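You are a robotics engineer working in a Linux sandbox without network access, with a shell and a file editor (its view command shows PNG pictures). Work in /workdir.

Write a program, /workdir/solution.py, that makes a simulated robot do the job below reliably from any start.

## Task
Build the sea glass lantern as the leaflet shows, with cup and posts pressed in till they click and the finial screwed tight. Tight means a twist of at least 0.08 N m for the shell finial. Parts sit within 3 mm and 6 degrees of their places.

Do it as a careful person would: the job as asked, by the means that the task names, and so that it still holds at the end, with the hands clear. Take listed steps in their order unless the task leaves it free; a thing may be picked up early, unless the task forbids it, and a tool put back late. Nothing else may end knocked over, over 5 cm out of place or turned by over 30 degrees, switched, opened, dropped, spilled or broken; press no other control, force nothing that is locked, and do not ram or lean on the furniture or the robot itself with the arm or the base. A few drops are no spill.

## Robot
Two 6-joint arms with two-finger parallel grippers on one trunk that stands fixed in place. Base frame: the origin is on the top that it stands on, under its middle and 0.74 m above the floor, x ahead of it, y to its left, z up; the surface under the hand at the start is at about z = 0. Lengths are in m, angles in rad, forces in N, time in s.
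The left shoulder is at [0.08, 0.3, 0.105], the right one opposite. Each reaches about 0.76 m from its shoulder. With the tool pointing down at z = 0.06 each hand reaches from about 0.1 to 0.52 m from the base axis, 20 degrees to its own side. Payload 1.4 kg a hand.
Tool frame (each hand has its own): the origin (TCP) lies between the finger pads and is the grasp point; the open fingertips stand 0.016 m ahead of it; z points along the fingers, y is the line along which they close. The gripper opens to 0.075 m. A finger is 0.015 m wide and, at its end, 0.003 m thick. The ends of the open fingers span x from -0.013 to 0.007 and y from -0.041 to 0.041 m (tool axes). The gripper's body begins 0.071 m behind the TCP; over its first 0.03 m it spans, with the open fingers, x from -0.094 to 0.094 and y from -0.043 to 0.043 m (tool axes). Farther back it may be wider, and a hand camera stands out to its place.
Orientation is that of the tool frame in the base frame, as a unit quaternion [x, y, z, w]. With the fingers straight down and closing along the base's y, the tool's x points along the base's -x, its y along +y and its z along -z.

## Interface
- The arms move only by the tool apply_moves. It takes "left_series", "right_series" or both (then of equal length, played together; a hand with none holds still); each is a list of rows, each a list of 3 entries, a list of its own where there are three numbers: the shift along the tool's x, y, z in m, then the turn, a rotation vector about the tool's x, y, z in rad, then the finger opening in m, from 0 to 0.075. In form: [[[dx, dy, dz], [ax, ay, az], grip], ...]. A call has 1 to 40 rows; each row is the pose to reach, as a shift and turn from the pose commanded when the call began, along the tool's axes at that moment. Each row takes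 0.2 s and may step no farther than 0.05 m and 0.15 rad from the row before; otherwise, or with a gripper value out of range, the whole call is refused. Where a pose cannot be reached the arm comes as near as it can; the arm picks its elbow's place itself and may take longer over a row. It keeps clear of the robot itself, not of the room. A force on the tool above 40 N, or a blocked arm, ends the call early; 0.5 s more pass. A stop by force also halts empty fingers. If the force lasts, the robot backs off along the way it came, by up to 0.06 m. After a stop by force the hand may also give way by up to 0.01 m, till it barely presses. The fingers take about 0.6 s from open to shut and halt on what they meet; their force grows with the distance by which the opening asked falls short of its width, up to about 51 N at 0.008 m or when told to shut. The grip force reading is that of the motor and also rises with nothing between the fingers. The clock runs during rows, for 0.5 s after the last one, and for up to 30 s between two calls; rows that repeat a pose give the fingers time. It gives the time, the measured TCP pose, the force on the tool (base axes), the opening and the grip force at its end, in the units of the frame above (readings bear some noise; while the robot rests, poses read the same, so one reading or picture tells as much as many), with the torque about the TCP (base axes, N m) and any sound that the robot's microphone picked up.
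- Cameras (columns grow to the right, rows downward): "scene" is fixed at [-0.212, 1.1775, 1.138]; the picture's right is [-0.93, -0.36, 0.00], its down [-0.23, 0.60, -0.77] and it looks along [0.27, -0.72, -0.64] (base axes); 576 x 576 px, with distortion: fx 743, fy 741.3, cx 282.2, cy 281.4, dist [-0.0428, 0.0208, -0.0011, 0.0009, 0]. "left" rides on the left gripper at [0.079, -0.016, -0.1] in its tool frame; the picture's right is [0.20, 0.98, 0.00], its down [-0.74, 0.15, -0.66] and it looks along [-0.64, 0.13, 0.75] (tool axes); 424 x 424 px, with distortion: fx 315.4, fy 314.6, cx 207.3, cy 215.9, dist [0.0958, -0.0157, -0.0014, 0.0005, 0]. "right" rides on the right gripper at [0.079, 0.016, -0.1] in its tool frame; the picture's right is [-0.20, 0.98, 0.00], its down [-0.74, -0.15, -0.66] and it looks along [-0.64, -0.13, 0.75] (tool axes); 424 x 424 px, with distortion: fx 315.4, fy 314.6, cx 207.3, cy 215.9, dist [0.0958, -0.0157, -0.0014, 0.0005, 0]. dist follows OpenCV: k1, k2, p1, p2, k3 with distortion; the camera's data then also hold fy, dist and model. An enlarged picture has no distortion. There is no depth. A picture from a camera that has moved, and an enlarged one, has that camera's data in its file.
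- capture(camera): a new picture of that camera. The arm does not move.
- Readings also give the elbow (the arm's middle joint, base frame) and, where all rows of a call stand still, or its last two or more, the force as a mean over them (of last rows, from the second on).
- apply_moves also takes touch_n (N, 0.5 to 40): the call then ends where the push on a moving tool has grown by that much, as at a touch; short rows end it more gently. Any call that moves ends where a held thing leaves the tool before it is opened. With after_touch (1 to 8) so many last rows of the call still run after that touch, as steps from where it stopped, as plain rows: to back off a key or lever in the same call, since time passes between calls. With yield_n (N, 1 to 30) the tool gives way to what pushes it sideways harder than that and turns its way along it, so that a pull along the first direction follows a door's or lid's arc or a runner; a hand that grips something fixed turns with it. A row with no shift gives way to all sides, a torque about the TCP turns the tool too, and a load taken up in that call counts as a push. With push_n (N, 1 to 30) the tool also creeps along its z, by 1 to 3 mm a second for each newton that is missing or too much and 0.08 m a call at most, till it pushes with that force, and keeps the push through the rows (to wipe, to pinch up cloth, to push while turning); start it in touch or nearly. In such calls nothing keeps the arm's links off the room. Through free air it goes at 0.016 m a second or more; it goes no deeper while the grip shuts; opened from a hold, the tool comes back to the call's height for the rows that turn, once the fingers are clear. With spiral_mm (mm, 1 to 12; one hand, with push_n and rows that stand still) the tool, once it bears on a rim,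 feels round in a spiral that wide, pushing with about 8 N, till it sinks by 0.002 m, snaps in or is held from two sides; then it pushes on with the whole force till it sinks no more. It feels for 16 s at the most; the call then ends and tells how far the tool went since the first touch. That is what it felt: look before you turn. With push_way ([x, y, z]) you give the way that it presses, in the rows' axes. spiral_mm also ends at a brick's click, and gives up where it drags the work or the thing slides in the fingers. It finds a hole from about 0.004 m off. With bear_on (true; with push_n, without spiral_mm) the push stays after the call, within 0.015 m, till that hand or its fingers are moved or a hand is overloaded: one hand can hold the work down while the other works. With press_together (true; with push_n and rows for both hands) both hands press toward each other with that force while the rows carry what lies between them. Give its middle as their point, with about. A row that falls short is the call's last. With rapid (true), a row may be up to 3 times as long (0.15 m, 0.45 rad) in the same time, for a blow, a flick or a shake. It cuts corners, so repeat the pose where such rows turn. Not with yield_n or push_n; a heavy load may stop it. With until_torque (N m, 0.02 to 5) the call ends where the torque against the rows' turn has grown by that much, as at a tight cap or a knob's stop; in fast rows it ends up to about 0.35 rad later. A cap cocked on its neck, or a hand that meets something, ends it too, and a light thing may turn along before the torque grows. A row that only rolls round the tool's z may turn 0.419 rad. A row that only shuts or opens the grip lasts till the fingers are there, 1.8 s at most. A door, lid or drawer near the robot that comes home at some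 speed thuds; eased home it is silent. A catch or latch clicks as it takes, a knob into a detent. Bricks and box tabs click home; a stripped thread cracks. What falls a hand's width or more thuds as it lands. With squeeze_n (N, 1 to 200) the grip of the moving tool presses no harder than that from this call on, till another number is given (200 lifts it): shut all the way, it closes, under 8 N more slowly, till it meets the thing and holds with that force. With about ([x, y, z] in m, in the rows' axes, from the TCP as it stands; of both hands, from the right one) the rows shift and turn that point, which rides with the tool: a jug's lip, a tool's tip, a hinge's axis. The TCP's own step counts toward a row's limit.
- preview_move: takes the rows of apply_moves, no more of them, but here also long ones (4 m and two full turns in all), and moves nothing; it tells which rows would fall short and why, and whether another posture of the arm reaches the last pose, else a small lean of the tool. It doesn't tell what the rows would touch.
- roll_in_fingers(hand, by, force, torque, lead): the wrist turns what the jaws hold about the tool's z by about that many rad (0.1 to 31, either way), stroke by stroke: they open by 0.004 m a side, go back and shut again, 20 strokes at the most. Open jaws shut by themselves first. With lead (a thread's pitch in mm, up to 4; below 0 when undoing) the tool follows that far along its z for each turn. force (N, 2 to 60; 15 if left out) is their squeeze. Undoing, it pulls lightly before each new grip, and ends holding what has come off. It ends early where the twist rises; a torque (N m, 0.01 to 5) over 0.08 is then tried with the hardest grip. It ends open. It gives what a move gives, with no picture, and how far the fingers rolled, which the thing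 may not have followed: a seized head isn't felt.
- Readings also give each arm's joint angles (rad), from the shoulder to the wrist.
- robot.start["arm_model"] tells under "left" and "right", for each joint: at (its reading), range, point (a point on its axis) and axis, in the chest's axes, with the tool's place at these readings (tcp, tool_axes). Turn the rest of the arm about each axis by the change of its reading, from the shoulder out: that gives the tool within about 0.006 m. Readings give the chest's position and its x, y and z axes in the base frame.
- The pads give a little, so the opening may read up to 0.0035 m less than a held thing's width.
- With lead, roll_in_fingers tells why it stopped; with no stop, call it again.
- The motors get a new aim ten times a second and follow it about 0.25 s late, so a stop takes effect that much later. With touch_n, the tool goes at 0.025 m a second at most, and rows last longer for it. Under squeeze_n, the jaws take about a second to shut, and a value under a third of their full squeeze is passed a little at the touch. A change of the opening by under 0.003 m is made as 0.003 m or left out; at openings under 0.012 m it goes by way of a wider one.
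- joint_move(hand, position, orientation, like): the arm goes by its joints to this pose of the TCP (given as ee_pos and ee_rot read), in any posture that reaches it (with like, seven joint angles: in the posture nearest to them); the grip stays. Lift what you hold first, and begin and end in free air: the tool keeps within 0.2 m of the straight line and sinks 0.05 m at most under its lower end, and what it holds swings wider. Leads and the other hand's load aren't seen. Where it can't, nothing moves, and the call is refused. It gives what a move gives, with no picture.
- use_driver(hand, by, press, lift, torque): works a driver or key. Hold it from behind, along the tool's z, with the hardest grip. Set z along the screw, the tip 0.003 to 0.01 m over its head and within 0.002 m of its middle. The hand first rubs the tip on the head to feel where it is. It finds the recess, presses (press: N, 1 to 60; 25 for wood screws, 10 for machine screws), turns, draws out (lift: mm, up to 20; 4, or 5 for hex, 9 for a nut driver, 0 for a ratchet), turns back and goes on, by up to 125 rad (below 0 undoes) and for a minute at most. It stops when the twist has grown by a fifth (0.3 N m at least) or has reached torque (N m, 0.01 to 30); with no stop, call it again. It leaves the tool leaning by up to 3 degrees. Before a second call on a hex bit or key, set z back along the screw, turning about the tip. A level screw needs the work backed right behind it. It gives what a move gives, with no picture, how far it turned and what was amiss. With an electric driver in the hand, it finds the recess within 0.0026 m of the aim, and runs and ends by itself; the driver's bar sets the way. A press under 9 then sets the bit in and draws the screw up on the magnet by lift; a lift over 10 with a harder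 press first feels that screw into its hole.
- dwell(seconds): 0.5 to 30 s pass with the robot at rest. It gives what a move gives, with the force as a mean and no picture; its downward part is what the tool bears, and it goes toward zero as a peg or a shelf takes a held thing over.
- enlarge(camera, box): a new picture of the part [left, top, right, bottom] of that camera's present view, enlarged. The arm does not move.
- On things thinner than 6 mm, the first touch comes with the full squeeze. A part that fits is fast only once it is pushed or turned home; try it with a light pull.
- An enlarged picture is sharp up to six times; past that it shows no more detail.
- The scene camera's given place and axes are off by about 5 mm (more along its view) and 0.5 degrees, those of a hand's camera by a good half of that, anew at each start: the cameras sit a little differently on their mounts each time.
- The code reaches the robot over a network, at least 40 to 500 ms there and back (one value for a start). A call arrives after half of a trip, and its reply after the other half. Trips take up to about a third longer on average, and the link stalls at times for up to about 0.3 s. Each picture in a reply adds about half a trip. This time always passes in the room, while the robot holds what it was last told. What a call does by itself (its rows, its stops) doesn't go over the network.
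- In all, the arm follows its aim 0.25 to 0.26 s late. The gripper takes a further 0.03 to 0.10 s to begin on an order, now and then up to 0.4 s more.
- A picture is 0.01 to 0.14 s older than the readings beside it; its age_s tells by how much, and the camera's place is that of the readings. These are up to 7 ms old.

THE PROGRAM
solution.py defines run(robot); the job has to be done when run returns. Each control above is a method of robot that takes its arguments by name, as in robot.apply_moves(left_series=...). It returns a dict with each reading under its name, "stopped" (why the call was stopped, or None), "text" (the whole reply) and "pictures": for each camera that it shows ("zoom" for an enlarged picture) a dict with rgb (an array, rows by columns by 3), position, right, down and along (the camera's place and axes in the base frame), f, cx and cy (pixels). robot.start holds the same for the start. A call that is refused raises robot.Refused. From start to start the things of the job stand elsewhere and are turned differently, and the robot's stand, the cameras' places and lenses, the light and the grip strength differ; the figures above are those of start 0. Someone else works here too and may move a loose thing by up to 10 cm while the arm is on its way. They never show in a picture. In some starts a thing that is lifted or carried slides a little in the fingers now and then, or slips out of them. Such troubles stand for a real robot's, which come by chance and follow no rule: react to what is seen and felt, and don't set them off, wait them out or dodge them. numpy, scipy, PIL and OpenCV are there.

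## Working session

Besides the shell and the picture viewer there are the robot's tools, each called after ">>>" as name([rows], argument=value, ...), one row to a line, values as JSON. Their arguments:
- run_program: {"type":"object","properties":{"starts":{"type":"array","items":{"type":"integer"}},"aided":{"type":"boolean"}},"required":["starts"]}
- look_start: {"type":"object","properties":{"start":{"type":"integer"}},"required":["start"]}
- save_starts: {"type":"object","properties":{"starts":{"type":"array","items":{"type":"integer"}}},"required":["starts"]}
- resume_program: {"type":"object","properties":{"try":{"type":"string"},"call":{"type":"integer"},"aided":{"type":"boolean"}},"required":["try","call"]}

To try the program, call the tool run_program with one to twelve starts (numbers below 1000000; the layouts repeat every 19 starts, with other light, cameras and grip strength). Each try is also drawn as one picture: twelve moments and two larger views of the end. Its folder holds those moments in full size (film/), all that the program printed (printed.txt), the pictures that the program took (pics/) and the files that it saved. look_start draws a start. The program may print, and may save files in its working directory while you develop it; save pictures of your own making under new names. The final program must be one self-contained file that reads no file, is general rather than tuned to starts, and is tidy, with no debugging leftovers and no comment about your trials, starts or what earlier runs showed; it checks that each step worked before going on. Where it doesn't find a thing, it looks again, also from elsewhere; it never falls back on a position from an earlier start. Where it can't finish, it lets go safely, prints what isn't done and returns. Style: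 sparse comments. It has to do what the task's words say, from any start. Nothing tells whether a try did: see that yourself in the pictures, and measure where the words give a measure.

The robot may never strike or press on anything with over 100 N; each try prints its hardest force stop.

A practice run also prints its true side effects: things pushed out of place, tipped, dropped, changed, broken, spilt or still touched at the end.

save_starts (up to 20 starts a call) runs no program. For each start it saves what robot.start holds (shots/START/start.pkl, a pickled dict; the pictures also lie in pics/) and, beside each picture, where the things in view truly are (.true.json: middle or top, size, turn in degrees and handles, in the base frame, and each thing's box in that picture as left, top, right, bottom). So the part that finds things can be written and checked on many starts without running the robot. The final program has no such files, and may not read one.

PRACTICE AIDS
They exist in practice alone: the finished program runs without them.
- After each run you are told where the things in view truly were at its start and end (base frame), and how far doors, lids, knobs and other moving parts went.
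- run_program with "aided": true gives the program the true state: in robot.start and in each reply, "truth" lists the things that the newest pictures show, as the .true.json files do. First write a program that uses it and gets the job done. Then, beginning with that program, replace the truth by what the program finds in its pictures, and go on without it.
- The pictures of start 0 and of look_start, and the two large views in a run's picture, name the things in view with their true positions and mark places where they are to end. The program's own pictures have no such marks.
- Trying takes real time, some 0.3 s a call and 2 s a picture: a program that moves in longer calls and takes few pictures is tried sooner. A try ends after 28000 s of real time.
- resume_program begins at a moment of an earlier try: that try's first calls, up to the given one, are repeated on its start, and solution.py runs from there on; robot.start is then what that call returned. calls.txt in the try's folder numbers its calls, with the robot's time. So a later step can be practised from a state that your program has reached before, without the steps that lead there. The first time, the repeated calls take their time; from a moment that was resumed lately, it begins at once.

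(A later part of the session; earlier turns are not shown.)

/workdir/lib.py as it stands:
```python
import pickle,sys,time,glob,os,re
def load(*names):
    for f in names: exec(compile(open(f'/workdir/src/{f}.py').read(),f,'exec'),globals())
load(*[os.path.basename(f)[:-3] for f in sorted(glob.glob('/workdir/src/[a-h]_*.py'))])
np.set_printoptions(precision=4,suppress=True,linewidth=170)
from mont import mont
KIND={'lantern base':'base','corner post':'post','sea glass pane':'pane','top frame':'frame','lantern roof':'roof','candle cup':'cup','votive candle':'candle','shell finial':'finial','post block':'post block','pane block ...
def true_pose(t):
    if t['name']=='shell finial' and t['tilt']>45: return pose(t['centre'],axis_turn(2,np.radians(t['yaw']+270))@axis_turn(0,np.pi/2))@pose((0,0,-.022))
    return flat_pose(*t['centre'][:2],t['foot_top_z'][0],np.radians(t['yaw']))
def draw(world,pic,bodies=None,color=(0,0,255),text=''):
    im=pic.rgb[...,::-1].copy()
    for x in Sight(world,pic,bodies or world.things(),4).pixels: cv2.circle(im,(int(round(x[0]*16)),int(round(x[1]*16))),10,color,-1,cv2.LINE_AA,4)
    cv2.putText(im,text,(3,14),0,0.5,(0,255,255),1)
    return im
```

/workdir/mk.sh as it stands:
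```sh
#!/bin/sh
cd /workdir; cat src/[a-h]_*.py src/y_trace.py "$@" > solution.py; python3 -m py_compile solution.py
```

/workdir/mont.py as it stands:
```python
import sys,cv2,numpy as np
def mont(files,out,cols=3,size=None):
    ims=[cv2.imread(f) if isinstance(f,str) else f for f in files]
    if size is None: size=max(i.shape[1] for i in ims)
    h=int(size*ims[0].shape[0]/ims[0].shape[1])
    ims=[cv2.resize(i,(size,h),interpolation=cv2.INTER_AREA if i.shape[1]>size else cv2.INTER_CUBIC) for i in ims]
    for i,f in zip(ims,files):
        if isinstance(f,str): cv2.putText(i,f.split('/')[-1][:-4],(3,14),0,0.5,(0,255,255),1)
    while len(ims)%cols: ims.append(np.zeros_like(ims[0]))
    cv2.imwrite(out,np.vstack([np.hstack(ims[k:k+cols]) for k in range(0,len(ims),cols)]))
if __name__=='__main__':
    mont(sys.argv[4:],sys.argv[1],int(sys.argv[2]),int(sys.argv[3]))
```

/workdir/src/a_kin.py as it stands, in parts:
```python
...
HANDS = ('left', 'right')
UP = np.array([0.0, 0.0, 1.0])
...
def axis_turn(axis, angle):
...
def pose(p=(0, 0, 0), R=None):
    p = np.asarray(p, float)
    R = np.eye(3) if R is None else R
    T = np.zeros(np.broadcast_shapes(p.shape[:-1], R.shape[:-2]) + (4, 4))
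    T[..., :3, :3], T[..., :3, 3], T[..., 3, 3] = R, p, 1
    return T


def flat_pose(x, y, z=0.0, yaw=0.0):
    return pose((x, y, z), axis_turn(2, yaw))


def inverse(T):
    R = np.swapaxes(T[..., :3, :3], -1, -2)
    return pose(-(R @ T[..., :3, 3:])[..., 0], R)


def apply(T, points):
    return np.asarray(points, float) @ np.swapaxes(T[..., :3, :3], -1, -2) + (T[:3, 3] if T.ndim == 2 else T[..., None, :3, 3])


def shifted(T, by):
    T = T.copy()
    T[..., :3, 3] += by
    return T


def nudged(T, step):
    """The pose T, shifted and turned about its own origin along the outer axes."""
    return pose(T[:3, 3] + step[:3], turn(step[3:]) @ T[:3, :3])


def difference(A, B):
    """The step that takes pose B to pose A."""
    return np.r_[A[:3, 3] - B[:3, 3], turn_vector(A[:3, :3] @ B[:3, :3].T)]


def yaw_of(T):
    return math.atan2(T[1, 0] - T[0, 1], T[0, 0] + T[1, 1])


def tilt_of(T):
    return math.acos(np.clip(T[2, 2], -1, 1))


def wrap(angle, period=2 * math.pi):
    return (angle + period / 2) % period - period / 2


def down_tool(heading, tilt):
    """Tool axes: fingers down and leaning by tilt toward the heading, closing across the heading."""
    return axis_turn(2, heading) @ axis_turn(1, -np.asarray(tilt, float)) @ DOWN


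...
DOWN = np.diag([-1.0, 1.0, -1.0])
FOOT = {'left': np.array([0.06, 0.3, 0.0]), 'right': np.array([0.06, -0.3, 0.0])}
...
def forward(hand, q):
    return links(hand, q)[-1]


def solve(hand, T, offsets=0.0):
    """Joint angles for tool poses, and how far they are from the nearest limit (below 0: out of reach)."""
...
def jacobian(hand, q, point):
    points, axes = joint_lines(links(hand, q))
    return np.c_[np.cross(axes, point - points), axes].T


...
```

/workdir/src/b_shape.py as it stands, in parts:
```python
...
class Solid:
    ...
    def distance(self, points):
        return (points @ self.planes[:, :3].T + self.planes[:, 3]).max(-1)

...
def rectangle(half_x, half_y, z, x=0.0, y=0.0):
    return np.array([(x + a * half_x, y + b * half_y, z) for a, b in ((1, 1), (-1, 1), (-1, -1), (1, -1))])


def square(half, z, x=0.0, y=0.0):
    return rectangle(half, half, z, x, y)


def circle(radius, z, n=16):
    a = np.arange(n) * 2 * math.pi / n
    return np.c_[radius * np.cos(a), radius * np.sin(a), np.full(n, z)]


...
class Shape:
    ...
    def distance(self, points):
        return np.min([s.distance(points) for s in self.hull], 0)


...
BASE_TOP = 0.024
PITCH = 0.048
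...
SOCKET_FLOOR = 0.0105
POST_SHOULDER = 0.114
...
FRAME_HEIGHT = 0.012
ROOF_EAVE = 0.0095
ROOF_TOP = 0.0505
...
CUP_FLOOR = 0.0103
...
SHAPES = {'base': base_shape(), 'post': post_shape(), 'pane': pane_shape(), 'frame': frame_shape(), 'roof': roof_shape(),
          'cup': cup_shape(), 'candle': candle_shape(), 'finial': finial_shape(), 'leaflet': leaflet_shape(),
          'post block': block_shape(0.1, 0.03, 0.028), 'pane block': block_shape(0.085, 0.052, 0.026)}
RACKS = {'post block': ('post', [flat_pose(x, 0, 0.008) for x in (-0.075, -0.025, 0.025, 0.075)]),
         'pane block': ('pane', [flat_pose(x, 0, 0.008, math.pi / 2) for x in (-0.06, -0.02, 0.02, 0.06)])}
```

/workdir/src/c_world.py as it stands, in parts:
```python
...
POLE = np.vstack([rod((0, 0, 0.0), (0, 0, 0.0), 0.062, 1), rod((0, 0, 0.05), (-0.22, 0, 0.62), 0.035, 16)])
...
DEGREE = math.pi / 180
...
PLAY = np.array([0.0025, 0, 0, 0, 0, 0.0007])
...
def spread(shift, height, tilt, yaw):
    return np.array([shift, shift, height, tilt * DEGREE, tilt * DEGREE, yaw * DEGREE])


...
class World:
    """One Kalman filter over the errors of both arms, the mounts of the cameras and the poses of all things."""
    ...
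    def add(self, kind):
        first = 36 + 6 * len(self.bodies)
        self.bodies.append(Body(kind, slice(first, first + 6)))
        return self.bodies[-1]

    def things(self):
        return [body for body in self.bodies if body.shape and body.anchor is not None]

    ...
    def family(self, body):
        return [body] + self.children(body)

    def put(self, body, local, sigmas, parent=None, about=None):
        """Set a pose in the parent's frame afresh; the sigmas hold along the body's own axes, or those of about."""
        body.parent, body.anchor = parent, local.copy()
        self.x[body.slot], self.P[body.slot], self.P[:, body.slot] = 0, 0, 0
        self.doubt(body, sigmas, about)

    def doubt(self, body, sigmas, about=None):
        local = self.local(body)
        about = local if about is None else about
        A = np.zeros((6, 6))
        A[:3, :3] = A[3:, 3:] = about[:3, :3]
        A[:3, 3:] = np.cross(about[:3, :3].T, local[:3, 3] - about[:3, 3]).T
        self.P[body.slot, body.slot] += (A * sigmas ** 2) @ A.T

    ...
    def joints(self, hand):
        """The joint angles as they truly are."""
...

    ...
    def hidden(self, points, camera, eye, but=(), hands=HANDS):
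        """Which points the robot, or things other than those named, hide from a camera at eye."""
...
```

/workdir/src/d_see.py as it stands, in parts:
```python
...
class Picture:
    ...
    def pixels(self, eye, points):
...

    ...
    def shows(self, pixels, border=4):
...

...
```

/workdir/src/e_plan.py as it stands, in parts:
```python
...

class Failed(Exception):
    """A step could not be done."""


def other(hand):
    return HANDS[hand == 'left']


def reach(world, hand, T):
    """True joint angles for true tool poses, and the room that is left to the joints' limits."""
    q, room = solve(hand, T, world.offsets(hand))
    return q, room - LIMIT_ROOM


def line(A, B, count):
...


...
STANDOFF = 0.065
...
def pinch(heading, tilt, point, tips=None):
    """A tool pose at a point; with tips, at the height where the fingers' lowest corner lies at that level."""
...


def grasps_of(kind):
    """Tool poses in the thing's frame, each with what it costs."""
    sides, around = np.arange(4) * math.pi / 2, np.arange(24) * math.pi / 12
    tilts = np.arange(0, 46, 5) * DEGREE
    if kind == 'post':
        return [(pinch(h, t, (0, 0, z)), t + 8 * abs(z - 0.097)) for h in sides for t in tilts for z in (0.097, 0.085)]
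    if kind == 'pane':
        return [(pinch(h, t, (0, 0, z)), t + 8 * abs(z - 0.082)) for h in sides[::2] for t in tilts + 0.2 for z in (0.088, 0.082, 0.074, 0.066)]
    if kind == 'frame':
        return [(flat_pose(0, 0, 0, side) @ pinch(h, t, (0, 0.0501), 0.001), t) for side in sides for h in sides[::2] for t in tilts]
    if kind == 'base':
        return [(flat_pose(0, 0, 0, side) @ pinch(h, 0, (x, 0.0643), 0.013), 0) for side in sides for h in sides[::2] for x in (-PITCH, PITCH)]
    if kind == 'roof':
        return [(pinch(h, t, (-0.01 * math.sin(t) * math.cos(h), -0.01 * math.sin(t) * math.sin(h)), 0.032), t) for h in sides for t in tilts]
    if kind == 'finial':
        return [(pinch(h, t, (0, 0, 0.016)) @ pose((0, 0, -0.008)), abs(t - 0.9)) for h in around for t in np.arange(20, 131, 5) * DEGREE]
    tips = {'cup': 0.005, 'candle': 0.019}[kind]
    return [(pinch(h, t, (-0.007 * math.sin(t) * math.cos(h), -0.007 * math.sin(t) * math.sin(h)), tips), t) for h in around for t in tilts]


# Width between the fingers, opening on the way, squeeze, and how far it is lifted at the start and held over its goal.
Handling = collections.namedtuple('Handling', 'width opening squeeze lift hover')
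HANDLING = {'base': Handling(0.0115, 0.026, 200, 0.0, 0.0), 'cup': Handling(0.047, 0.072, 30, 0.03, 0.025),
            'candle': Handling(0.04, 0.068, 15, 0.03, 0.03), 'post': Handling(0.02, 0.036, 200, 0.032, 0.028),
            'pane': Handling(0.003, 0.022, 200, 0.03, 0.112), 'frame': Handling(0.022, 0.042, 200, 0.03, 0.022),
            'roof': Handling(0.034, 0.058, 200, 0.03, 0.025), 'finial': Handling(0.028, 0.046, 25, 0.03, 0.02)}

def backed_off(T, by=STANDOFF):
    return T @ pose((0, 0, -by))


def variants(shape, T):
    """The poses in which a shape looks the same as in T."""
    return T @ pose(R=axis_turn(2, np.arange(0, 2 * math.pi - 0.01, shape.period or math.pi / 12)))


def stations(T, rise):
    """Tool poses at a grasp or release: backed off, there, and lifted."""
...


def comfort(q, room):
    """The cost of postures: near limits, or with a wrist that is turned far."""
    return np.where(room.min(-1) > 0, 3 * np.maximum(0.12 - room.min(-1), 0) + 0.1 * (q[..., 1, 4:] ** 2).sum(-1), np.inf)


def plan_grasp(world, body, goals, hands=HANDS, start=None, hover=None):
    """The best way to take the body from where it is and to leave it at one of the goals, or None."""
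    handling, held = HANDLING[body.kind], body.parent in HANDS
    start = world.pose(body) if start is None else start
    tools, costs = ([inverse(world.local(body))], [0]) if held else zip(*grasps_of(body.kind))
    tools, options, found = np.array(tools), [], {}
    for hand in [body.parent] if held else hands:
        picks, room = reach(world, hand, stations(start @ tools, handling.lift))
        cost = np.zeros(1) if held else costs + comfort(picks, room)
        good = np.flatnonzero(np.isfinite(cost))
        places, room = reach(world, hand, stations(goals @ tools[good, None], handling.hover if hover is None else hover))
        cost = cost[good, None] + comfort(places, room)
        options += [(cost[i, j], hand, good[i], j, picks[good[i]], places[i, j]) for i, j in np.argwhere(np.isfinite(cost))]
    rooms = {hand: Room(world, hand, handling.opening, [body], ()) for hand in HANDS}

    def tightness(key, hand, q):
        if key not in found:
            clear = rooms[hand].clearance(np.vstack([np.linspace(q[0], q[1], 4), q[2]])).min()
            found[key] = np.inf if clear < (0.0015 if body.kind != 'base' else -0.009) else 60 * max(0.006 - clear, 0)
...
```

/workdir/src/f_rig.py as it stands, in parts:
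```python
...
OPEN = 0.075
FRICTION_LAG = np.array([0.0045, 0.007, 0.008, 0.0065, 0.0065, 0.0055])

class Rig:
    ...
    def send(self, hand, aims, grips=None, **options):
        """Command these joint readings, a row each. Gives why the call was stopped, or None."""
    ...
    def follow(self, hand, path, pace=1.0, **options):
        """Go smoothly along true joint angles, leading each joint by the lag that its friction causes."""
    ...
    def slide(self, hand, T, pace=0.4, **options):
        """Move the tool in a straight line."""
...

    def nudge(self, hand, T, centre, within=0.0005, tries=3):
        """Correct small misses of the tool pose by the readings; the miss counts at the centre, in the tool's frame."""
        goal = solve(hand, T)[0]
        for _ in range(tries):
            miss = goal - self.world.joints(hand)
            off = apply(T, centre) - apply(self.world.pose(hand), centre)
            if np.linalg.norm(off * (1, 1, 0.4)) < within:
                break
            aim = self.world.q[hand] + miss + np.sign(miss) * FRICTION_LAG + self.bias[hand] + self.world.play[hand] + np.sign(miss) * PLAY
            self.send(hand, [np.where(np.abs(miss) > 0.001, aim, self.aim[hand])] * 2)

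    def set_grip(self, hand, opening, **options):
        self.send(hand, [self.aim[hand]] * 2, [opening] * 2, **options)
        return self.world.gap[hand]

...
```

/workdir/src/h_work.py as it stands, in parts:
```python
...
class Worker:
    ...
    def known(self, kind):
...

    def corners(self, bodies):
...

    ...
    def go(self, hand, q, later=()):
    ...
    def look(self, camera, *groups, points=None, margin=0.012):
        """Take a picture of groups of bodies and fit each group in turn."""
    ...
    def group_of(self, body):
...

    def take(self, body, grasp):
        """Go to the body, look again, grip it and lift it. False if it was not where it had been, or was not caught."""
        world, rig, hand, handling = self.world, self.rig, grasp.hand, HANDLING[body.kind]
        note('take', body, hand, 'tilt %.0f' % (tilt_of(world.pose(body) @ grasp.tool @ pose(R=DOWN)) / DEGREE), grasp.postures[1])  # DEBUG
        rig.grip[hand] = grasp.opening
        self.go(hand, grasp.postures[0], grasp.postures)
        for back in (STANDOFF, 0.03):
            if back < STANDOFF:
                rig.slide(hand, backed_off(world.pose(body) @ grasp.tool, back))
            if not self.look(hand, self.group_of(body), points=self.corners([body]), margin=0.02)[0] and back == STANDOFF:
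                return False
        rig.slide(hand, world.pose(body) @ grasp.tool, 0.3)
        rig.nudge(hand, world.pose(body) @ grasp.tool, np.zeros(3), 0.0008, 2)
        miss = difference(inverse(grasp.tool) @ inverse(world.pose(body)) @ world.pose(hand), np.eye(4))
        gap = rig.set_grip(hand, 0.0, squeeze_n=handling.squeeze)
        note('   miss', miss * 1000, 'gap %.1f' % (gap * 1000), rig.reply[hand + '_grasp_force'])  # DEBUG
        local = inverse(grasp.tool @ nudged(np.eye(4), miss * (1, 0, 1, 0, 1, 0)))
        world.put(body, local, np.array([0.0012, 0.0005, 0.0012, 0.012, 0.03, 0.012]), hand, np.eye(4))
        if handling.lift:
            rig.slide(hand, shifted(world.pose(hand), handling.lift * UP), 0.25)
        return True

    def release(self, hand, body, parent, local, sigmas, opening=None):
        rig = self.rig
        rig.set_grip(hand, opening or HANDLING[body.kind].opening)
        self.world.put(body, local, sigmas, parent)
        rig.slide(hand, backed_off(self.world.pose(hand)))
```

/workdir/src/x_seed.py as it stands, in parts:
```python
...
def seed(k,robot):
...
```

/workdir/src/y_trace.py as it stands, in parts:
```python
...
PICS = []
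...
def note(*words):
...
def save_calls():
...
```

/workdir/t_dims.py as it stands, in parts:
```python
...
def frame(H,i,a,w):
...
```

```bash
cd /workdir; sed -i 's/\[a-h\]_/[a-m]_/' mk.sh lib.py; python3 - <<'E'
import re
p='src/e_plan.py'; s=open(p).read()
s=s.replace("""        return [(pinch(h, t, (0, 0, z)), t + 8 * abs(z - 0.082)) for h in sides[::2] for t in tilts + 0.2 for z in (0.088, 0.082, 0.074, 0.066)]
""","""        return [(pinch(h, t, (0.03 * max(t - 0.45, 0) * math.cos(h), 0, z)), 0.5 * t + 8 * abs(z - 0.08)) for h in sides[::2]
                for t in tilts + 0.1 for z in (0.087, 0.08, 0.073) if t < 0.7 + 20 * (z - 0.073)]
""")
s=s.replace("""0.022, 200, 0.03, 0.112)""","""0.022, 200, 0.03, 0.122)""")
s=s.replace("""    return np.where(room.min(-1) > 0, 3 * np.maximum(0.12 - room.min(-1), 0) + 0.1 * (q[..., 1, 4:] ** 2).sum(-1), np.inf)
""","""    wrist = 0.2 * q[..., 1, 4] ** 4 + 0.05 * q[..., 1, 5] ** 2
    return np.where(room.min(-1) > 0, 3 * np.maximum(0.12 - room.min(-1), 0) + wrist, np.inf)


def ease(world, body, goals):
    \"\"\"For each row of goals, the least cost of taking the body to one of them, judged by reach alone.\"\"\"
    handling, (tools, costs) = HANDLING[body.kind], map(np.array, zip(*grasps_of(body.kind)))
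    least = np.full(goals.shape[:-3], np.inf)
    for hand in HANDS:
        cost = costs + comfort(*reach(world, hand, stations(world.pose(body) @ tools, handling.lift)))
        good = np.argsort(cost)[:min(24, np.isfinite(cost).sum())]
        if len(good):
            places = stations(goals[..., None, :, :] @ tools[good], handling.hover)
            least = np.minimum(least, (cost[good] + comfort(*reach(world, hand, places))).min((-1, -2)))
    return least
""")
s=s.replace("""    return T @ pose(R=axis_turn(2, np.arange(0, 2 * math.pi - 0.01, shape.period or math.pi / 12)))""",
"""    return T[..., None, :, :] @ pose(R=axis_turn(2, np.arange(0, 2 * math.pi - 0.01, shape.period or math.pi / 12)))""")
open(p,'w').write(s)
E
cat >> lib.py <<'E'
def truth_world(s):
    import json
    st=pickle.load(open(f'/workdir/shots/{s}/start.pkl','rb')); w=World(st); seen=set()
    for c in ('scene','left','right'):
        for t in json.load(open(f'/workdir/shots/{s}/pics/000_{c}.true.json'))['things']:
            kind=KIND.get(t['name'])
            if kind in(None,'post','pane') or kind in seen: continue
            seen.add(kind); b=w.add(kind); w.put(b,true_pose(t),spread(.001,.0002,.1,1))
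            if kind in RACKS:
                for L in RACKS[kind][1]: w.put(w.add(RACKS[kind][0]),L,spread(.0003,.0002,.2,.3),b)
    w.put(w.add('leaflet'),flat_pose(0.61,-0.045),spread(.05,0,0,10))
    for h in HANDS: w.q[h]=solve(h,pose(FOOT[h]+(0.2,0,0.27),down_tool(0,0.75)))[0]
    w.wall=-0.55
    return w
def of(w,kind): return [b for b in w.things() if b.kind==kind]
E
cat > t_base.py <<'E'
exec(open('lib.py').read())
SEATS={'post':np.array([flat_pose(x,y,SOCKET_FLOOR) for x,y,_ in square(PITCH,0)]),
 'pane':np.array([flat_pose(0,0,0,k*math.pi/2)@flat_pose(0,PITCH,BASE_TOP) for k in (0,2,1,3)]),
 'frame':flat_pose(0,0,0.1245)[None],'roof':flat_pose(0,0,0.128)[None]}
for s in range(19):
    w=truth_world(s); base=of(w,'base')[0]; T=w.pose(base); t=time.time()
    def costs(B): return {k:np.max([ease(w,b,variants(b.shape,B[:,None]@SEATS[k])).max(1) for b in of(w,k)[::3]],0) for k in SEATS}
    c0=costs(T[None])
    C=[]
    for r in (0,0.022,0.045,0.07):
        for a in (np.arange(8)*np.pi/4 if r else [0]):
            p=T[:2,3]+r*np.array([np.cos(a),np.sin(a)]); rad=math.atan2(*(p-FOOT['right'][:2])[::-1])
            for d in (-0.14,0,0.14):
                C.append((p,wrap(rad+np.pi/4+d-yaw_of(T),np.pi/2),r))
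    B=np.array([flat_pose(*p,0,yaw_of(T)+d) for p,d,r in C]); c=costs(B)
    tot=sum(c.values())+np.array([0.4*abs(d)+3*r for p,d,r in C]); k=tot.argmin()
    others=np.vstack([apply(w.pose(b),b.shape.skin) for b in w.things() if b is not base]); others=others*(1,1,0)+(0,0,0.012)
    cl=lambda X: base.shape.distance(apply(inverse(X),others)).min()*1000
    print(s,T[:2,3],'now',' '.join('%.2f'%v[0] for v in c0.values()),'clear %.0f'%cl(T),'| best',(C[k][0]-T[:2,3]).round(3),'%.0f deg'%(C[k][1]/DEGREE),' '.join('%.2f'%v[k] for v in c.values()),'clear %.0f'%cl(B[k]),'%.1fs'%(time.time()-t),[x for x in SHAPES if not of(w,x)])
E
python3 t_base.py
```

```text
0 [0.213 0.05 ] now 0.39 inf 0.36 0.52 clear 38 | best [0. 0.] 17 deg 0.38 0.42 0.31 0.44 clear 31 0.3s []
1 [ 0.331 -0.098] now 0.84 0.38 0.56 0.64 clear 38 | best [-0.049  0.049] 7 deg 0.47 0.45 0.40 0.55 clear -4 0.2s []
2 [ 0.203 -0.104] now 0.44 0.44 0.37 0.61 clear 41 | best [0. 0.] 3 deg 0.44 0.39 0.37 0.61 clear 39 0.2s []
3 [ 0.184 -0.022] now 0.27 0.54 0.34 0.46 clear 43 | best [0. 0.] 13 deg 0.27 0.38 0.37 0.46 clear 60 0.2s []
4 [ 0.259 -0.081] now 0.47 inf 0.36 0.44 clear 41 | best [0.    0.022] -36 deg 0.38 0.45 0.35 0.55 clear 63 0.2s []
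5 [ 0.248 -0.122] now 0.53 inf 0.37 0.54 clear 73 | best [0.   0.07] -7 deg 0.36 0.45 0.36 0.58 clear 38 0.2s ['finial']
6 [0.297 0.06 ] now 0.30 inf 0.32 0.44 clear 78 | best [-0.022  0.   ] 42 deg 0.31 0.45 0.37 0.48 clear 55 0.2s []
7 [ 0.158 -0.079] now 0.37 inf 0.36 0.52 clear 67 | best [0.   0.07] 28 deg 0.27 0.47 0.32 0.55 clear -8 0.2s []
8 [ 0.335 -0.05 ] now 0.65 0.37 0.47 0.66 clear 48 | best [-0.022  0.   ] 11 deg 0.46 0.45 0.43 0.55 clear 57 0.2s []
9 [ 0.284 -0.199] now inf 0.80 0.38 0.68 clear 38 | best [0.   0.07] 6 deg 0.71 0.47 0.38 0.67 clear 20 0.2s ['candle']
10 [0.343 0.023] now 0.37 inf 0.38 0.51 clear 20 | best [-0.07  0.  ] 33 deg 0.34 0.42 0.36 0.45 clear 22 0.2s []
11 [0.366 0.029] now 0.50 0.77 0.46 0.81 clear 75 | best [-0.07  0.  ] 0 deg 0.38 0.52 0.38 0.59 clear 80 0.2s ['candle']
12 [ 0.381 -0.127] now inf 0.44 0.64 0.60 clear 51 | best [-0.049  0.049] 13 deg 0.64 0.45 0.46 0.60 clear 21 0.2s []
13 [0.371 0.022] now 0.40 inf 0.38 0.47 clear 29 | best [-0.07  0.  ] -19 deg 0.37 0.52 0.39 0.45 clear 60 0.2s []
14 [ 0.347 -0.046] now 0.65 0.43 0.41 0.65 clear 80 | best [-0.045  0.   ] 17 deg 0.45 0.45 0.36 0.59 clear 57 0.2s []
15 [ 0.323 -0.076] now 0.65 0.37 0.38 0.69 clear 52 | best [-0.032  0.032] 1 deg 0.47 0.45 0.37 0.60 clear 72 0.2s []
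16 [0.257 0.028] now 0.30 0.42 0.33 0.56 clear 74 | best [-0.022  0.   ] 2 deg 0.30 0.37 0.30 0.56 clear 61 0.2s []
17 [ 0.336 -0.113] now 0.71 inf 0.51 0.45 clear 33 | best [-0.049  0.049] 0 deg 0.47 0.45 0.36 0.55 clear 22 0.2s []
18 [0.367 0.038] now 0.46 inf 0.37 0.55 clear 54 | best [-0.045  0.   ] 15 deg 0.38 0.47 0.36 0.56 clear 37 0.2s []
```

```bash
cd /workdir; python3 - <<'E'
p='src/e_plan.py'; s=open(p).read()
a=s.index("# Width between the fingers"); b=s.index("def backed_off")
s=s[:a]+'''# Width between the fingers, opening on the way, squeeze, the lift that frees it, and the height over its seat where it enters.
Handling = collections.namedtuple('Handling', 'width opening squeeze lift entry')
HANDLING = {'base': Handling(0.0115, 0.026, 200, 0.0, 0.0), 'cup': Handling(0.047, 0.072, 40, 0.03, 0.009),
            'candle': Handling(0.04, 0.068, 18, 0.03, 0.0137), 'post': Handling(0.02, 0.036, 200, 0.032, 0.0135),
            'pane': Handling(0.003, 0.02, 200, 0.03, 0.11), 'frame': Handling(0.022, 0.042, 200, 0.03, 0.01),
            'roof': Handling(0.034, 0.058, 200, 0.03, 0.009), 'finial': Handling(0.028, 0.046, 25, 0.03, 0.008)}
HOVER = 0.014


'''+s[b:]
s=s.replace("tools[good], handling.hover)","tools[good], handling.entry + HOVER)")
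s=s.replace("handling.hover if hover is None else hover","handling.entry + HOVER if hover is None else hover")
s=s.replace("for h in sides[::2] for x in (-PITCH, PITCH)]","for h in sides[::2] for x in (-PITCH, PITCH)]")
s=s.replace("pinch(h, 0, (x, 0.0643), 0.013)","pinch(h, 0, (x - 0.003 * math.cos(h), 0.0643), 0.016)")
s=s.replace('''class Failed(Exception):
    """A step could not be done."""
''','''class Failed(Exception):
    """A step could not be done."""


class Astray(Failed):
    """A thing is not where it was thought to be."""

    def __init__(self, body):
        super().__init__(f'the {body} was not where it should be')
        self.body = body
''')
open(p,'w').write(s)

p='src/f_rig.py'; s=open(p).read()
a=s.index("    def nudge("); b=s.index("    def set_grip")
s=s[:a]+'''    def creep(self, hand, T):
        """A short move by the readings. A joint that goes on the same way keeps the lead that it has."""
        world = self.world
        miss = solve(hand, T)[0] - world.joints(hand)
        way = np.sign(miss)
        lead = np.clip((self.aim[hand] - world.q[hand] - self.bias[hand]) * way, FRICTION_LAG, 3 * FRICTION_LAG)
        aim = world.q[hand] + miss + way * (lead + PLAY) + world.play[hand] + self.bias[hand]
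        aim = np.where(np.abs(miss) > 0.0012, aim, self.aim[hand])
        return self.send(hand, [(aim + self.aim[hand]) / 2, aim, aim])

    def nudge(self, hand, T, centre=(0, 0, 0), within=0.0006, tries=3):
        """Correct small misses of the tool pose; they count at the centre, given in the tool's frame."""
        for _ in range(tries):
            if np.linalg.norm((apply(T, centre) - apply(self.world.pose(hand), centre)) * (1, 1, 0.3)) > within:
                self.creep(hand, T)

    def lean(self, hand, rest, point, start, end):
        """From the aim rest, push straight down at a point with a force that goes from start to end."""
        give = -jacobian(hand, self.world.q[hand], point)[2] / STIFFNESS
        forces = np.r_[np.linspace(start, end, int(abs(end - start) / 4) + 2)[1:], end]
        return self.send(hand, rest + give * forces[:, None])

'''+s[b:]
s=s.replace("FRICTION_LAG = np","STIFFNESS = np.array([80.0, 80.0, 80.0, 10.0, 10.0, 10.0])\nFRICTION_LAG = np",1)
open(p,'w').write(s)

p='src/h_work.py'; s=open(p).read()
a=s.index("    def take(")
s=s[:a]+'''    def take(self, body, grasp):
        """Go to the body, look again, grip it and lift it."""
        world, rig, hand, handling = self.world, self.rig, grasp.hand, HANDLING[body.kind]
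        note('take', body, hand, 'tilt %.0f' % (tilt_of(world.pose(body) @ grasp.tool @ pose(R=DOWN)) / DEGREE), grasp.postures[1])  # DEBUG
        rig.grip[hand] = grasp.opening
        self.go(hand, grasp.postures[0], grasp.postures)
        for back in (STANDOFF, 0.03):
            if back < STANDOFF:
                rig.slide(hand, backed_off(world.pose(body) @ grasp.tool, back))
            if not self.look(hand, self.group_of(body), points=self.corners([body]), margin=0.02)[0] and back == STANDOFF:
                raise Astray(body)
        rig.slide(hand, world.pose(body) @ grasp.tool, 0.3)
        rig.nudge(hand, world.pose(body) @ grasp.tool, within=0.0009, tries=2)
        miss = difference(inverse(grasp.tool) @ inverse(world.pose(body)) @ world.pose(hand), np.eye(4))
        gap = rig.set_grip(hand, 0.0, squeeze_n=handling.squeeze)
        note('   miss', miss * 1000, 'gap %.1f' % (gap * 1000), rig.reply[hand + '_grasp_force'])  # DEBUG
        local = inverse(grasp.tool @ nudged(np.eye(4), miss * (1, 0, 1, 0, 1, 0)))
        world.put(body, local, np.array([0.0012, 0.0005, 0.0012, 0.012, 0.03, 0.012]), hand, np.eye(4))
        if handling.lift:
            rig.slide(hand, shifted(world.pose(hand), handling.lift * UP), 0.25)

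    def release(self, hand, body, parent, local, sigmas):
        rig = self.rig
        rig.set_grip(hand, HANDLING[body.kind].opening)
        self.world.put(body, local, sigmas, parent)
        rig.slide(hand, backed_off(self.world.pose(hand)))
'''
open(p,'w').write(s)
E
cat > src/i_build.py <<'E'


# ---------------------------------------------------------------- putting parts in their places

FRAME_LEVEL = SOCKET_FLOOR + POST_SHOULDER
ROOF_LEVEL = FRAME_LEVEL + FRAME_HEIGHT - ROOF_EAVE
SEATS = {'cup': flat_pose(0, 0, BASE_TOP)[None], 'candle': flat_pose(0, 0, BASE_TOP + CUP_FLOOR)[None],
         'post': pose(square(PITCH, SOCKET_FLOOR)),
         'pane': np.array([flat_pose(0, 0, 0, k * math.pi / 2) @ flat_pose(0, PITCH, BASE_TOP) for k in (0, 2, 1, 3)]),
         'frame': flat_pose(0, 0, FRAME_LEVEL)[None], 'roof': flat_pose(0, 0, ROOF_LEVEL)[None],
         'finial': flat_pose(0, 0, ROOF_LEVEL + ROOF_TOP)[None]}
CLICKING = ('cup', 'post')
SLIDING = np.array([0.0015, 0.0002, 0.0015, 0.005, 0.04, 0.005])


class Fitter(Worker):
    """Puts parts on the base."""

    @property
    def base(self):
        return self.known('base')[0]

    def stands(self):
        """Poses for the base from which the arms reach all seats, the best first."""
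        world, now = self.world, self.world.pose(self.base)
        steps = [(0.0, 0.0)] + [r * p[:2] for r in (0.022, 0.045, 0.07, 0.1) for p in circle(1, 0, 12)]
        stands, costs = [now], [-0.25]
        for step, slack in itertools.product(steps, (-0.15, 0, 0.15)):
            x, y = now[:2, 3] + step
            by = wrap(math.atan2(y - FOOT['right'][1], x - FOOT['right'][0]) + math.pi / 4 + slack - yaw_of(now), math.pi / 2)
            stands.append(flat_pose(x, y, 0, yaw_of(now) + by))
            costs.append(0.3 * abs(by) + 4 * np.linalg.norm(step))
        stands, costs = np.array(stands), np.array(costs)
        for kind in ('post', 'pane', 'frame', 'roof'):
            for body in self.known(kind)[::3]:
                if body.parent is not self.base:
                    costs += ease(world, body, variants(body.shape, stands[:, None] @ SEATS[kind])).max(1) / len(self.known(kind)[::3])
        rest = [body for body in world.things() if body not in world.family(self.base) and body.parent is None]
        around = np.vstack([apply(world.pose(body), body.shape.skin) for body in rest] + [POLE[:1, :3] + circle(0.065, 0)]
                           + [FOOT[hand] + rectangle(x, 0.04, 0) for hand in HANDS for x in (0.03, 0.05)]) * (1, 1, 0) + 0.012 * UP
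        for k in np.flatnonzero(np.isfinite(costs))[1:]:
            gaps = self.base.shape.distance(apply(inverse(line(now, stands[k], 8)), around)).min(1)
            costs[k] += np.inf if gaps[1:].min() < min(0.008, gaps[0]) else 20 * max(0.035 - gaps[-1], 0)
        return [stands[k] for k in np.argsort(costs) if np.isfinite(costs[k])]

    def place_base(self):
        """Slide and turn the base till all its seats are in good reach."""
        world, rig, base = self.world, self.rig, self.base
        for _ in range(4):
            now = world.pose(base)
            for stand in self.stands()[:10]:
                if np.allclose(stand, now):
                    return
                grasp = plan_grasp(world, base, stand[None], hover=0.0)
                if grasp:
                    break
            else:
                raise Failed('there is no place for the base from which its seats are in reach')
            note('base from', now[:2, 3] * 1000, 'by', difference(stand, now) * 1000)  # DEBUG
            self.take(base, grasp)
            hand, local = grasp.hand, world.local(base)
            rig.follow(hand, solve(hand, line(world.pose(base), shifted(stand, (0, 0, world.pose(base)[2, 3])), 12)[1:] @ inverse(local))[0], 0.25)
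            for _ in range(2):
                lag = solve(hand, stand @ inverse(local))[0] - world.joints(hand)
                rig.send(hand, np.linspace(rig.aim[hand], rig.aim[hand] + 0.8 * lag, 5)[1:])
            rig.send(hand, np.linspace(rig.aim[hand], world.q[hand], 4)[1:])
            T = world.pose(base)
            self.release(hand, base, None, flat_pose(*T[:2, 3], 0, yaw_of(T)), spread(0.006, 0.0002, 0.1, 5))
            if not self.look(hand, world.family(base))[0]:
                raise Astray(base)
            self.look('scene', world.family(base))
            note('base missed by', difference(world.pose(base), stand) * 1000)  # DEBUG

    def offset(self, body, seat):
        return difference(self.world.pose(body), self.world.pose(self.base) @ seat)

    def over(self, body, seat, rise):
        """The tool pose that holds the body that far above its seat."""
        return shifted(self.world.pose(self.base) @ seat, rise * UP) @ inverse(self.world.local(body))

    def in_view(self, camera, points, but):
        eye, lens = self.world.pose(self.world.cameras[camera]), self.rig.lenses[camera]
        ahead = apply(inverse(eye), points)[:, 2] > 0.05
        return (ahead & lens.shows(lens.pixels(eye, points), 10) & ~self.world.hidden(points, camera, eye[:3, 3], but)).mean()

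    def sight_in(self, body, seat, whole=False):
        """Look at a held body together with its seat, with every camera that has them in view."""
        world, hand = self.world, body.parent
        foot = body.shape.corners[body.shape.corners[:, 2] < 0.012]
        points = np.vstack([apply(world.pose(body), body.shape.corners if whole else foot),
                            apply(shifted(world.pose(self.base) @ seat, (HANDLING[body.kind].entry - 0.01) * UP), foot)])
        for camera in (hand, 'scene', other(hand)):
            if camera == hand or self.in_view(camera, points, [body, self.base]) > 0.5:
                seen = self.look(camera, world.family(self.base), [body], points=points, margin=0.02)
                note('   sight', camera, seen, self.offset(body, seat) * 1000)  # DEBUG
                if camera == hand and not all(seen):
                    raise Astray(body if seen[0] else self.base)

    def enter(self, body, seat):
        """Lower a held body from above its seat till it has slipped in."""
        world, rig, hand, entry = self.world, self.rig, body.parent, HANDLING[body.kind].entry
        foot = world.local(body)[:3, 3]
        depth = 0.022 if body.kind == 'pane' else entry
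        self.sight_in(body, seat, True)
        for attempt in range(6):
            stray = np.r_[self.random.normal(0, 0.0004 * attempt, 2), 0]
            rig.slide(hand, self.over(body, seat, entry + 0.007), 0.2)
            rig.creep(hand, shifted(self.over(body, seat, entry + 0.004), stray))
            self.sight_in(body, seat)
            rig.nudge(hand, shifted(self.over(body, seat, entry + 0.002), stray), foot)
            note('   before', self.offset(body, seat) * 1000)  # DEBUG
            for rise in np.linspace(entry - 0.002, entry - depth, int(depth / 0.006) + 2):
                rig.creep(hand, shifted(self.over(body, seat, rise), stray))
                note('   down to %.1f' % (rise * 1000), self.offset(body, seat) * 1000, rig.reply[hand + '_force'])  # DEBUG
                if self.offset(body, seat)[2] > rise + 0.005:
                    break
            if self.offset(body, seat)[2] < entry - 0.55 * depth:
                return
            rig.slide(hand, self.over(body, seat, entry + 0.01), 0.2)
            world.doubt(body, SLIDING, np.eye(4))
        raise Failed(f'the {body} would not go into its place')

    def press(self, body, seat):
        """Press a held body home, a little harder each time. True if it clicked."""
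        rig, hand = self.rig, body.parent
        rest, force = rig.aim[hand], 0
        for more in (10, 17, 24, 31):
            if 'click' not in rig.heard:
                rig.lean(hand, rest, self.world.pose(body)[:3, 3], force, more)
                force = more
                note('   press', force, self.offset(body, seat) * 1000, rig.reply[hand + '_force'], rig.heard)  # DEBUG
        rig.lean(hand, rest, self.world.pose(body)[:3, 3], force, 0)
        return 'click' in rig.heard

    def seat(self, body, seats):
        """Fetch a part and put it in one of the seats. Gives which."""
        world, rig, base, handling = self.world, self.rig, self.base, HANDLING[body.kind]
        options = variants(body.shape, seats).reshape(-1, 4, 4)
        grasp = plan_grasp(world, body, world.pose(base) @ options)
        if not grasp:
            raise Failed(f'no arm can take the {body} to its place')
        hand, seat = grasp.hand, options[grasp.goal]
        self.take(body, grasp)
        hover = solve(hand, self.over(body, seat, handling.entry + HOVER))[0]
        note('   hover', hover, 'tilt %.0f' % (tilt_of(forward(hand, hover) @ pose(R=DOWN)) / DEGREE))  # DEBUG
        self.go(hand, hover)
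        world.doubt(body, SLIDING, np.eye(4))
        rig.heard.clear()
        self.enter(body, seat)
        if body.kind == 'pane':
            for rise in np.linspace(self.offset(body, seat)[2], 0, 5)[1:]:
                rig.slide(hand, self.over(body, seat, rise), 0.2)
                note('   down to %.1f' % (rise * 1000), self.offset(body, seat) * 1000, rig.reply[hand + '_force'])  # DEBUG
        rig.creep(hand, self.over(body, seat, -0.002))
        if body.kind in CLICKING:
            self.press(body, seat)
        note('   seated', self.offset(body, seat) * 1000, rig.reply[hand + '_force'])  # DEBUG
        self.release(hand, body, base, seat, spread(0.001, 0.002, 1.5, 2))
        for camera in (hand, 'scene'):
            self.look(camera, world.family(base), points=self.corners([body]), margin=0.025)
        note('   verify', self.offset(body, seat) * 1000)  # DEBUG
        trace_truth(self, body)  # DEBUG
        return grasp.goal * len(seats) // len(options)
E
cat >> src/y_trace.py <<'E'


KIND = {'lantern base': 'base', 'corner post': 'post', 'sea glass pane': 'pane', 'top frame': 'frame', 'lantern roof': 'roof', 'candle cup': 'cup',
        'votive candle': 'candle', 'shell finial': 'finial', 'post block': 'post block', 'pane block': 'pane block'}


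class Counted:
    def __init__(self, robot):
        self.robot, self.start, self.Refused, self.calls, self.truth = robot, robot.start, robot.Refused, 0, None

    def __getattr__(self, name):
        def call(**kw):
            self.calls += 1
            r = getattr(self.robot, name)(**kw)
            self.truth = r.get('truth') or self.truth
            return r
        return call


def trace_truth(worker, body):
    truth = getattr(worker.rig.robot, 'truth', None)
    if truth:
        p = worker.world.pose(body)[:3, 3]
        t = min((t for t in truth if KIND.get(t['name']) == body.kind), key=lambda t: np.linalg.norm(t['centre'][:2] - p[:2]), default=None)
        note('   truth', t and (t['centre'], t['foot_top_z'], t['yaw'], t['tilt']), 'mine', p * 1000)


def checkpoint(worker, name):
    robot, worker.rig.robot = worker.rig.robot, None
    pickle.dump((worker, robot.calls), open(f'ck_{name}.pkl', 'wb'))
    worker.rig.robot = robot
    note('CHECKPOINT', name, 'call', robot.calls)
E
sed -i '/^KIND=/d' src/x_seed.py
cat > src/x_two.py <<'E'
def run(robot):
    robot=Counted(robot); k=Fitter(robot); w=k.world; rig=k.rig
    try:
        seed(k,robot)
        k.place_base()
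        for kind in ('cup','candle','post','pane','frame','roof'):
            free=list(SEATS[kind]); 
            for n,b in enumerate(k.known(kind)):
                free.pop(k.seat(b,np.array(free[:2] if kind=='pane' and n==0 else free[:1] if kind=='pane' and n==1 else free)))
            checkpoint(k,kind)
    except Failed as e: print('FAILED',e); note('FAILED',e)
    finally: save_calls()
E
./mk.sh src/x_seed.py src/x_two.py; python3 - <<'E'
import subprocess
print(open('/workdir/runs/009_start4/printed.txt').read()[:300])
E
```

```text
(no output)
```

```bash
cd /workdir; python3 - <<'E'
p='src/y_trace.py'; s=open(p).read()
a=s.index("def checkpoint")
s=s[:a]+'''class Saver(pickle.Pickler):
    def persistent_id(self, thing):
        if isinstance(thing, type) and globals().get(thing.__name__) is thing:
            return 'class', thing.__name__
        if isinstance(thing, Shape):
            return 'shape', next(k for k, s in SHAPES.items() if s is thing)
        if isinstance(thing, Counted):
            return 'robot', ''


def restore(path, robot):
    class Loader(pickle.Unpickler):
        def persistent_load(self, key):
            return {'class': globals(), 'shape': SHAPES, 'robot': {'': robot}}[key[0]][key[1]]
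    worker, calls, pictures = Loader(open(path, 'rb')).load()
    if robot:
        robot.calls = calls
    return worker


def checkpoint(worker, name):
    Saver(open(f'ck_{name}.pkl', 'wb')).dump((worker, worker.rig.robot.calls, len(PICS)))
    note('CHECKPOINT', name, 'call', worker.rig.robot.calls)
'''
open(p,'w').write(s)
E
./mk.sh src/x_seed.py src/x_two.py; mkdir -p /tmp/t; cd /tmp/t; python3 - <<'E'
import pickle
g={'__name__':'solution_x'}; exec(open('/workdir/solution.py').read(),g)
class R: start=pickle.load(open('/workdir/shots/4/start.pkl','rb')); Refused=Exception
r=g['Counted'](R); k=g['Fitter'](r); k.world.put(k.world.add('base'),g['flat_pose'](0.3,0),g['spread'](0,0,0,0)); g['checkpoint'](k,'a'); k2=g['restore']('ck_a.pkl',r); print(k2.base.shape is g['SHAPES']['base'])
E
```

```text
True
```

>>> run_program(starts=[4,16], aided=true)

```text
start 4: the program ran to its end; ended at 686 s after 418 calls; force stops 0; side effects: none; picture: runs/011_start4/film.png
truly, at the start (base frame, m): lantern base middle [0.259, -0.081, 0.017], turned -131.0 degrees; sea glass pane middle [0.442, -0.192, 0.057], turned -1.0 degrees; sea glass pane middle [0.44, -0.272, 0.057], turned -1.0 degrees; sea glass pane middle [0.441, -0.232, 0.057], turned -1.0 degrees; sea glass pane middle [0.439, -0.312, 0.057], turned -1.0 degrees; votive candle middle [0.241, 0.094, 0.025], turned -68.0 degrees; top frame middle [0.218, 0.315, 0.006], turned -3.0 degrees; lantern roof middle [0.282, -0.287, 0.03], turned -2.0 degrees; corner post middle [0.407, 0.208, 0.07], turned -83.0 degrees; corner post middle [0.412, 0.158, 0.07], turned -83.0 degrees; corner post middle [0.418, 0.109, 0.07], turned -83.0 degrees; corner post middle [0.424, 0.059, 0.07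], turned -83.0 degrees; candle cup middle [0.442, -0.044, 0.012], turned 89.0 degrees; shell finial middle [0.475, -0.465, 0.014], turned -96.0 degrees; pane block middle [0.44, -0.252, 0.013], turned -91.0 degrees; post block middle [0.415, 0.134, 0.014], turned -83.0 degrees
truly, at the end (base frame, m): lantern base middle [0.246, -0.07, 0.017], turned -164.0 degrees; sea glass pane middle [0.259, -0.116, 0.075], turned 16.0 degrees; sea glass pane middle [0.2, -0.083, 0.075], turned 106.0 degrees; sea glass pane middle [0.233, -0.024, 0.075], turned 16.0 degrees; sea glass pane middle [0.291, -0.057, 0.075], turned 106.0 degrees; votive candle middle [0.246, -0.071, 0.062], turned -74.0 degrees; top frame middle [0.246, -0.07, 0.132], turned -164.0 degrees; lantern roof middle [0.247, -0.071, 0.16], turned 16.0 degrees; corner post middle [0.186, -0.037, 0.074], turned -164.0 degrees; corner post middle [0.279, -0.011, 0.074], turned -164.0 degrees; corner post middle [0.212, -0.129, 0.074], turned -164.0 degrees; corner post middle [0.305, -0.103, 0.074], turned -164.0 degrees; shell finial middle [0.475, -0.465, 0.014], turned -96.0 degrees; post block middle [0.415, 0.134, 0.014], turned -83.0 degrees; pane block middle [0.44, -0.252, 0.013], turned -91.0 degrees; lantern leaflet middle [0.613, -0.094, 0.133], turned -89.0 degrees

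start 16: the program ran to its end; ended at 689 s after 418 calls; force stops 0; side effects: ln roof is still touched; picture: runs/011_start16/film.png
truly, at the start (base frame, m): lantern base middle [0.257, 0.028, 0.017], turned -75.0 degrees; sea glass pane middle [0.417, -0.204, 0.057], turned 5.0 degrees; sea glass pane middle [0.425, -0.284, 0.057], turned 5.0 degrees; sea glass pane middle [0.421, -0.244, 0.057], turned 5.0 degrees; sea glass pane middle [0.428, -0.324, 0.057], turned 5.0 degrees; votive candle middle [0.055, 0.102, 0.025], turned -48.0 degrees; top frame middle [0.213, 0.377, 0.006], turned -3.0 degrees; lantern roof middle [0.237, -0.212, 0.03], turned 68.0 degrees; corner post middle [0.429, 0.369, 0.07], turned -74.0 degrees; corner post middle [0.443, 0.321, 0.07], turned -74.0 degrees; corner post middle [0.456, 0.272, 0.07], turned -74.0 degrees; corner post middle [0.47, 0.224, 0.07], turned -74.0 degrees; candle cup middle [0.417, 0.076, 0.012], turned -69.0 degrees; shell finial middle [0.174, -0.363, 0.014], turned -157.0 degrees; pane block middle [0.423, -0.264, 0.013], turned -85.0 degrees; post block middle [0.449, 0.297, 0.014], turned -74.0 degrees
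truly, at the end (base frame, m): lantern base middle [0.257, 0.028, 0.017], turned -75.0 degrees; sea glass pane middle [0.211, 0.015, 0.075], turned 105.0 degrees; sea glass pane middle [0.27, -0.018, 0.075], turned 15.0 degrees; sea glass pane middle [0.303, 0.039, 0.075], turned 105.0 degrees; sea glass pane middle [0.245, 0.074, 0.075], turned 15.0 degrees; votive candle middle [0.257, 0.028, 0.062], turned -16.0 degrees; top frame middle [0.257, 0.028, 0.132], turned -165.0 degrees; lantern roof middle [0.236, -0.205, 0.046], turned 68.0 degrees; corner post middle [0.198, 0.062, 0.074], turned -165.0 degrees; corner post middle [0.291, 0.086, 0.074], turned -165.0 degrees; corner post middle [0.316, -0.006, 0.074], turned -165.0 degrees; shell finial middle [0.174, -0.363, 0.014], turned -157.0 degrees; pane block middle [0.423, -0.264, 0.013], turned -85.0 degrees; lantern leaflet middle [0.619, 0.01, 0.133], turned -90.0 degrees
FAILED the left arm found no free way
```

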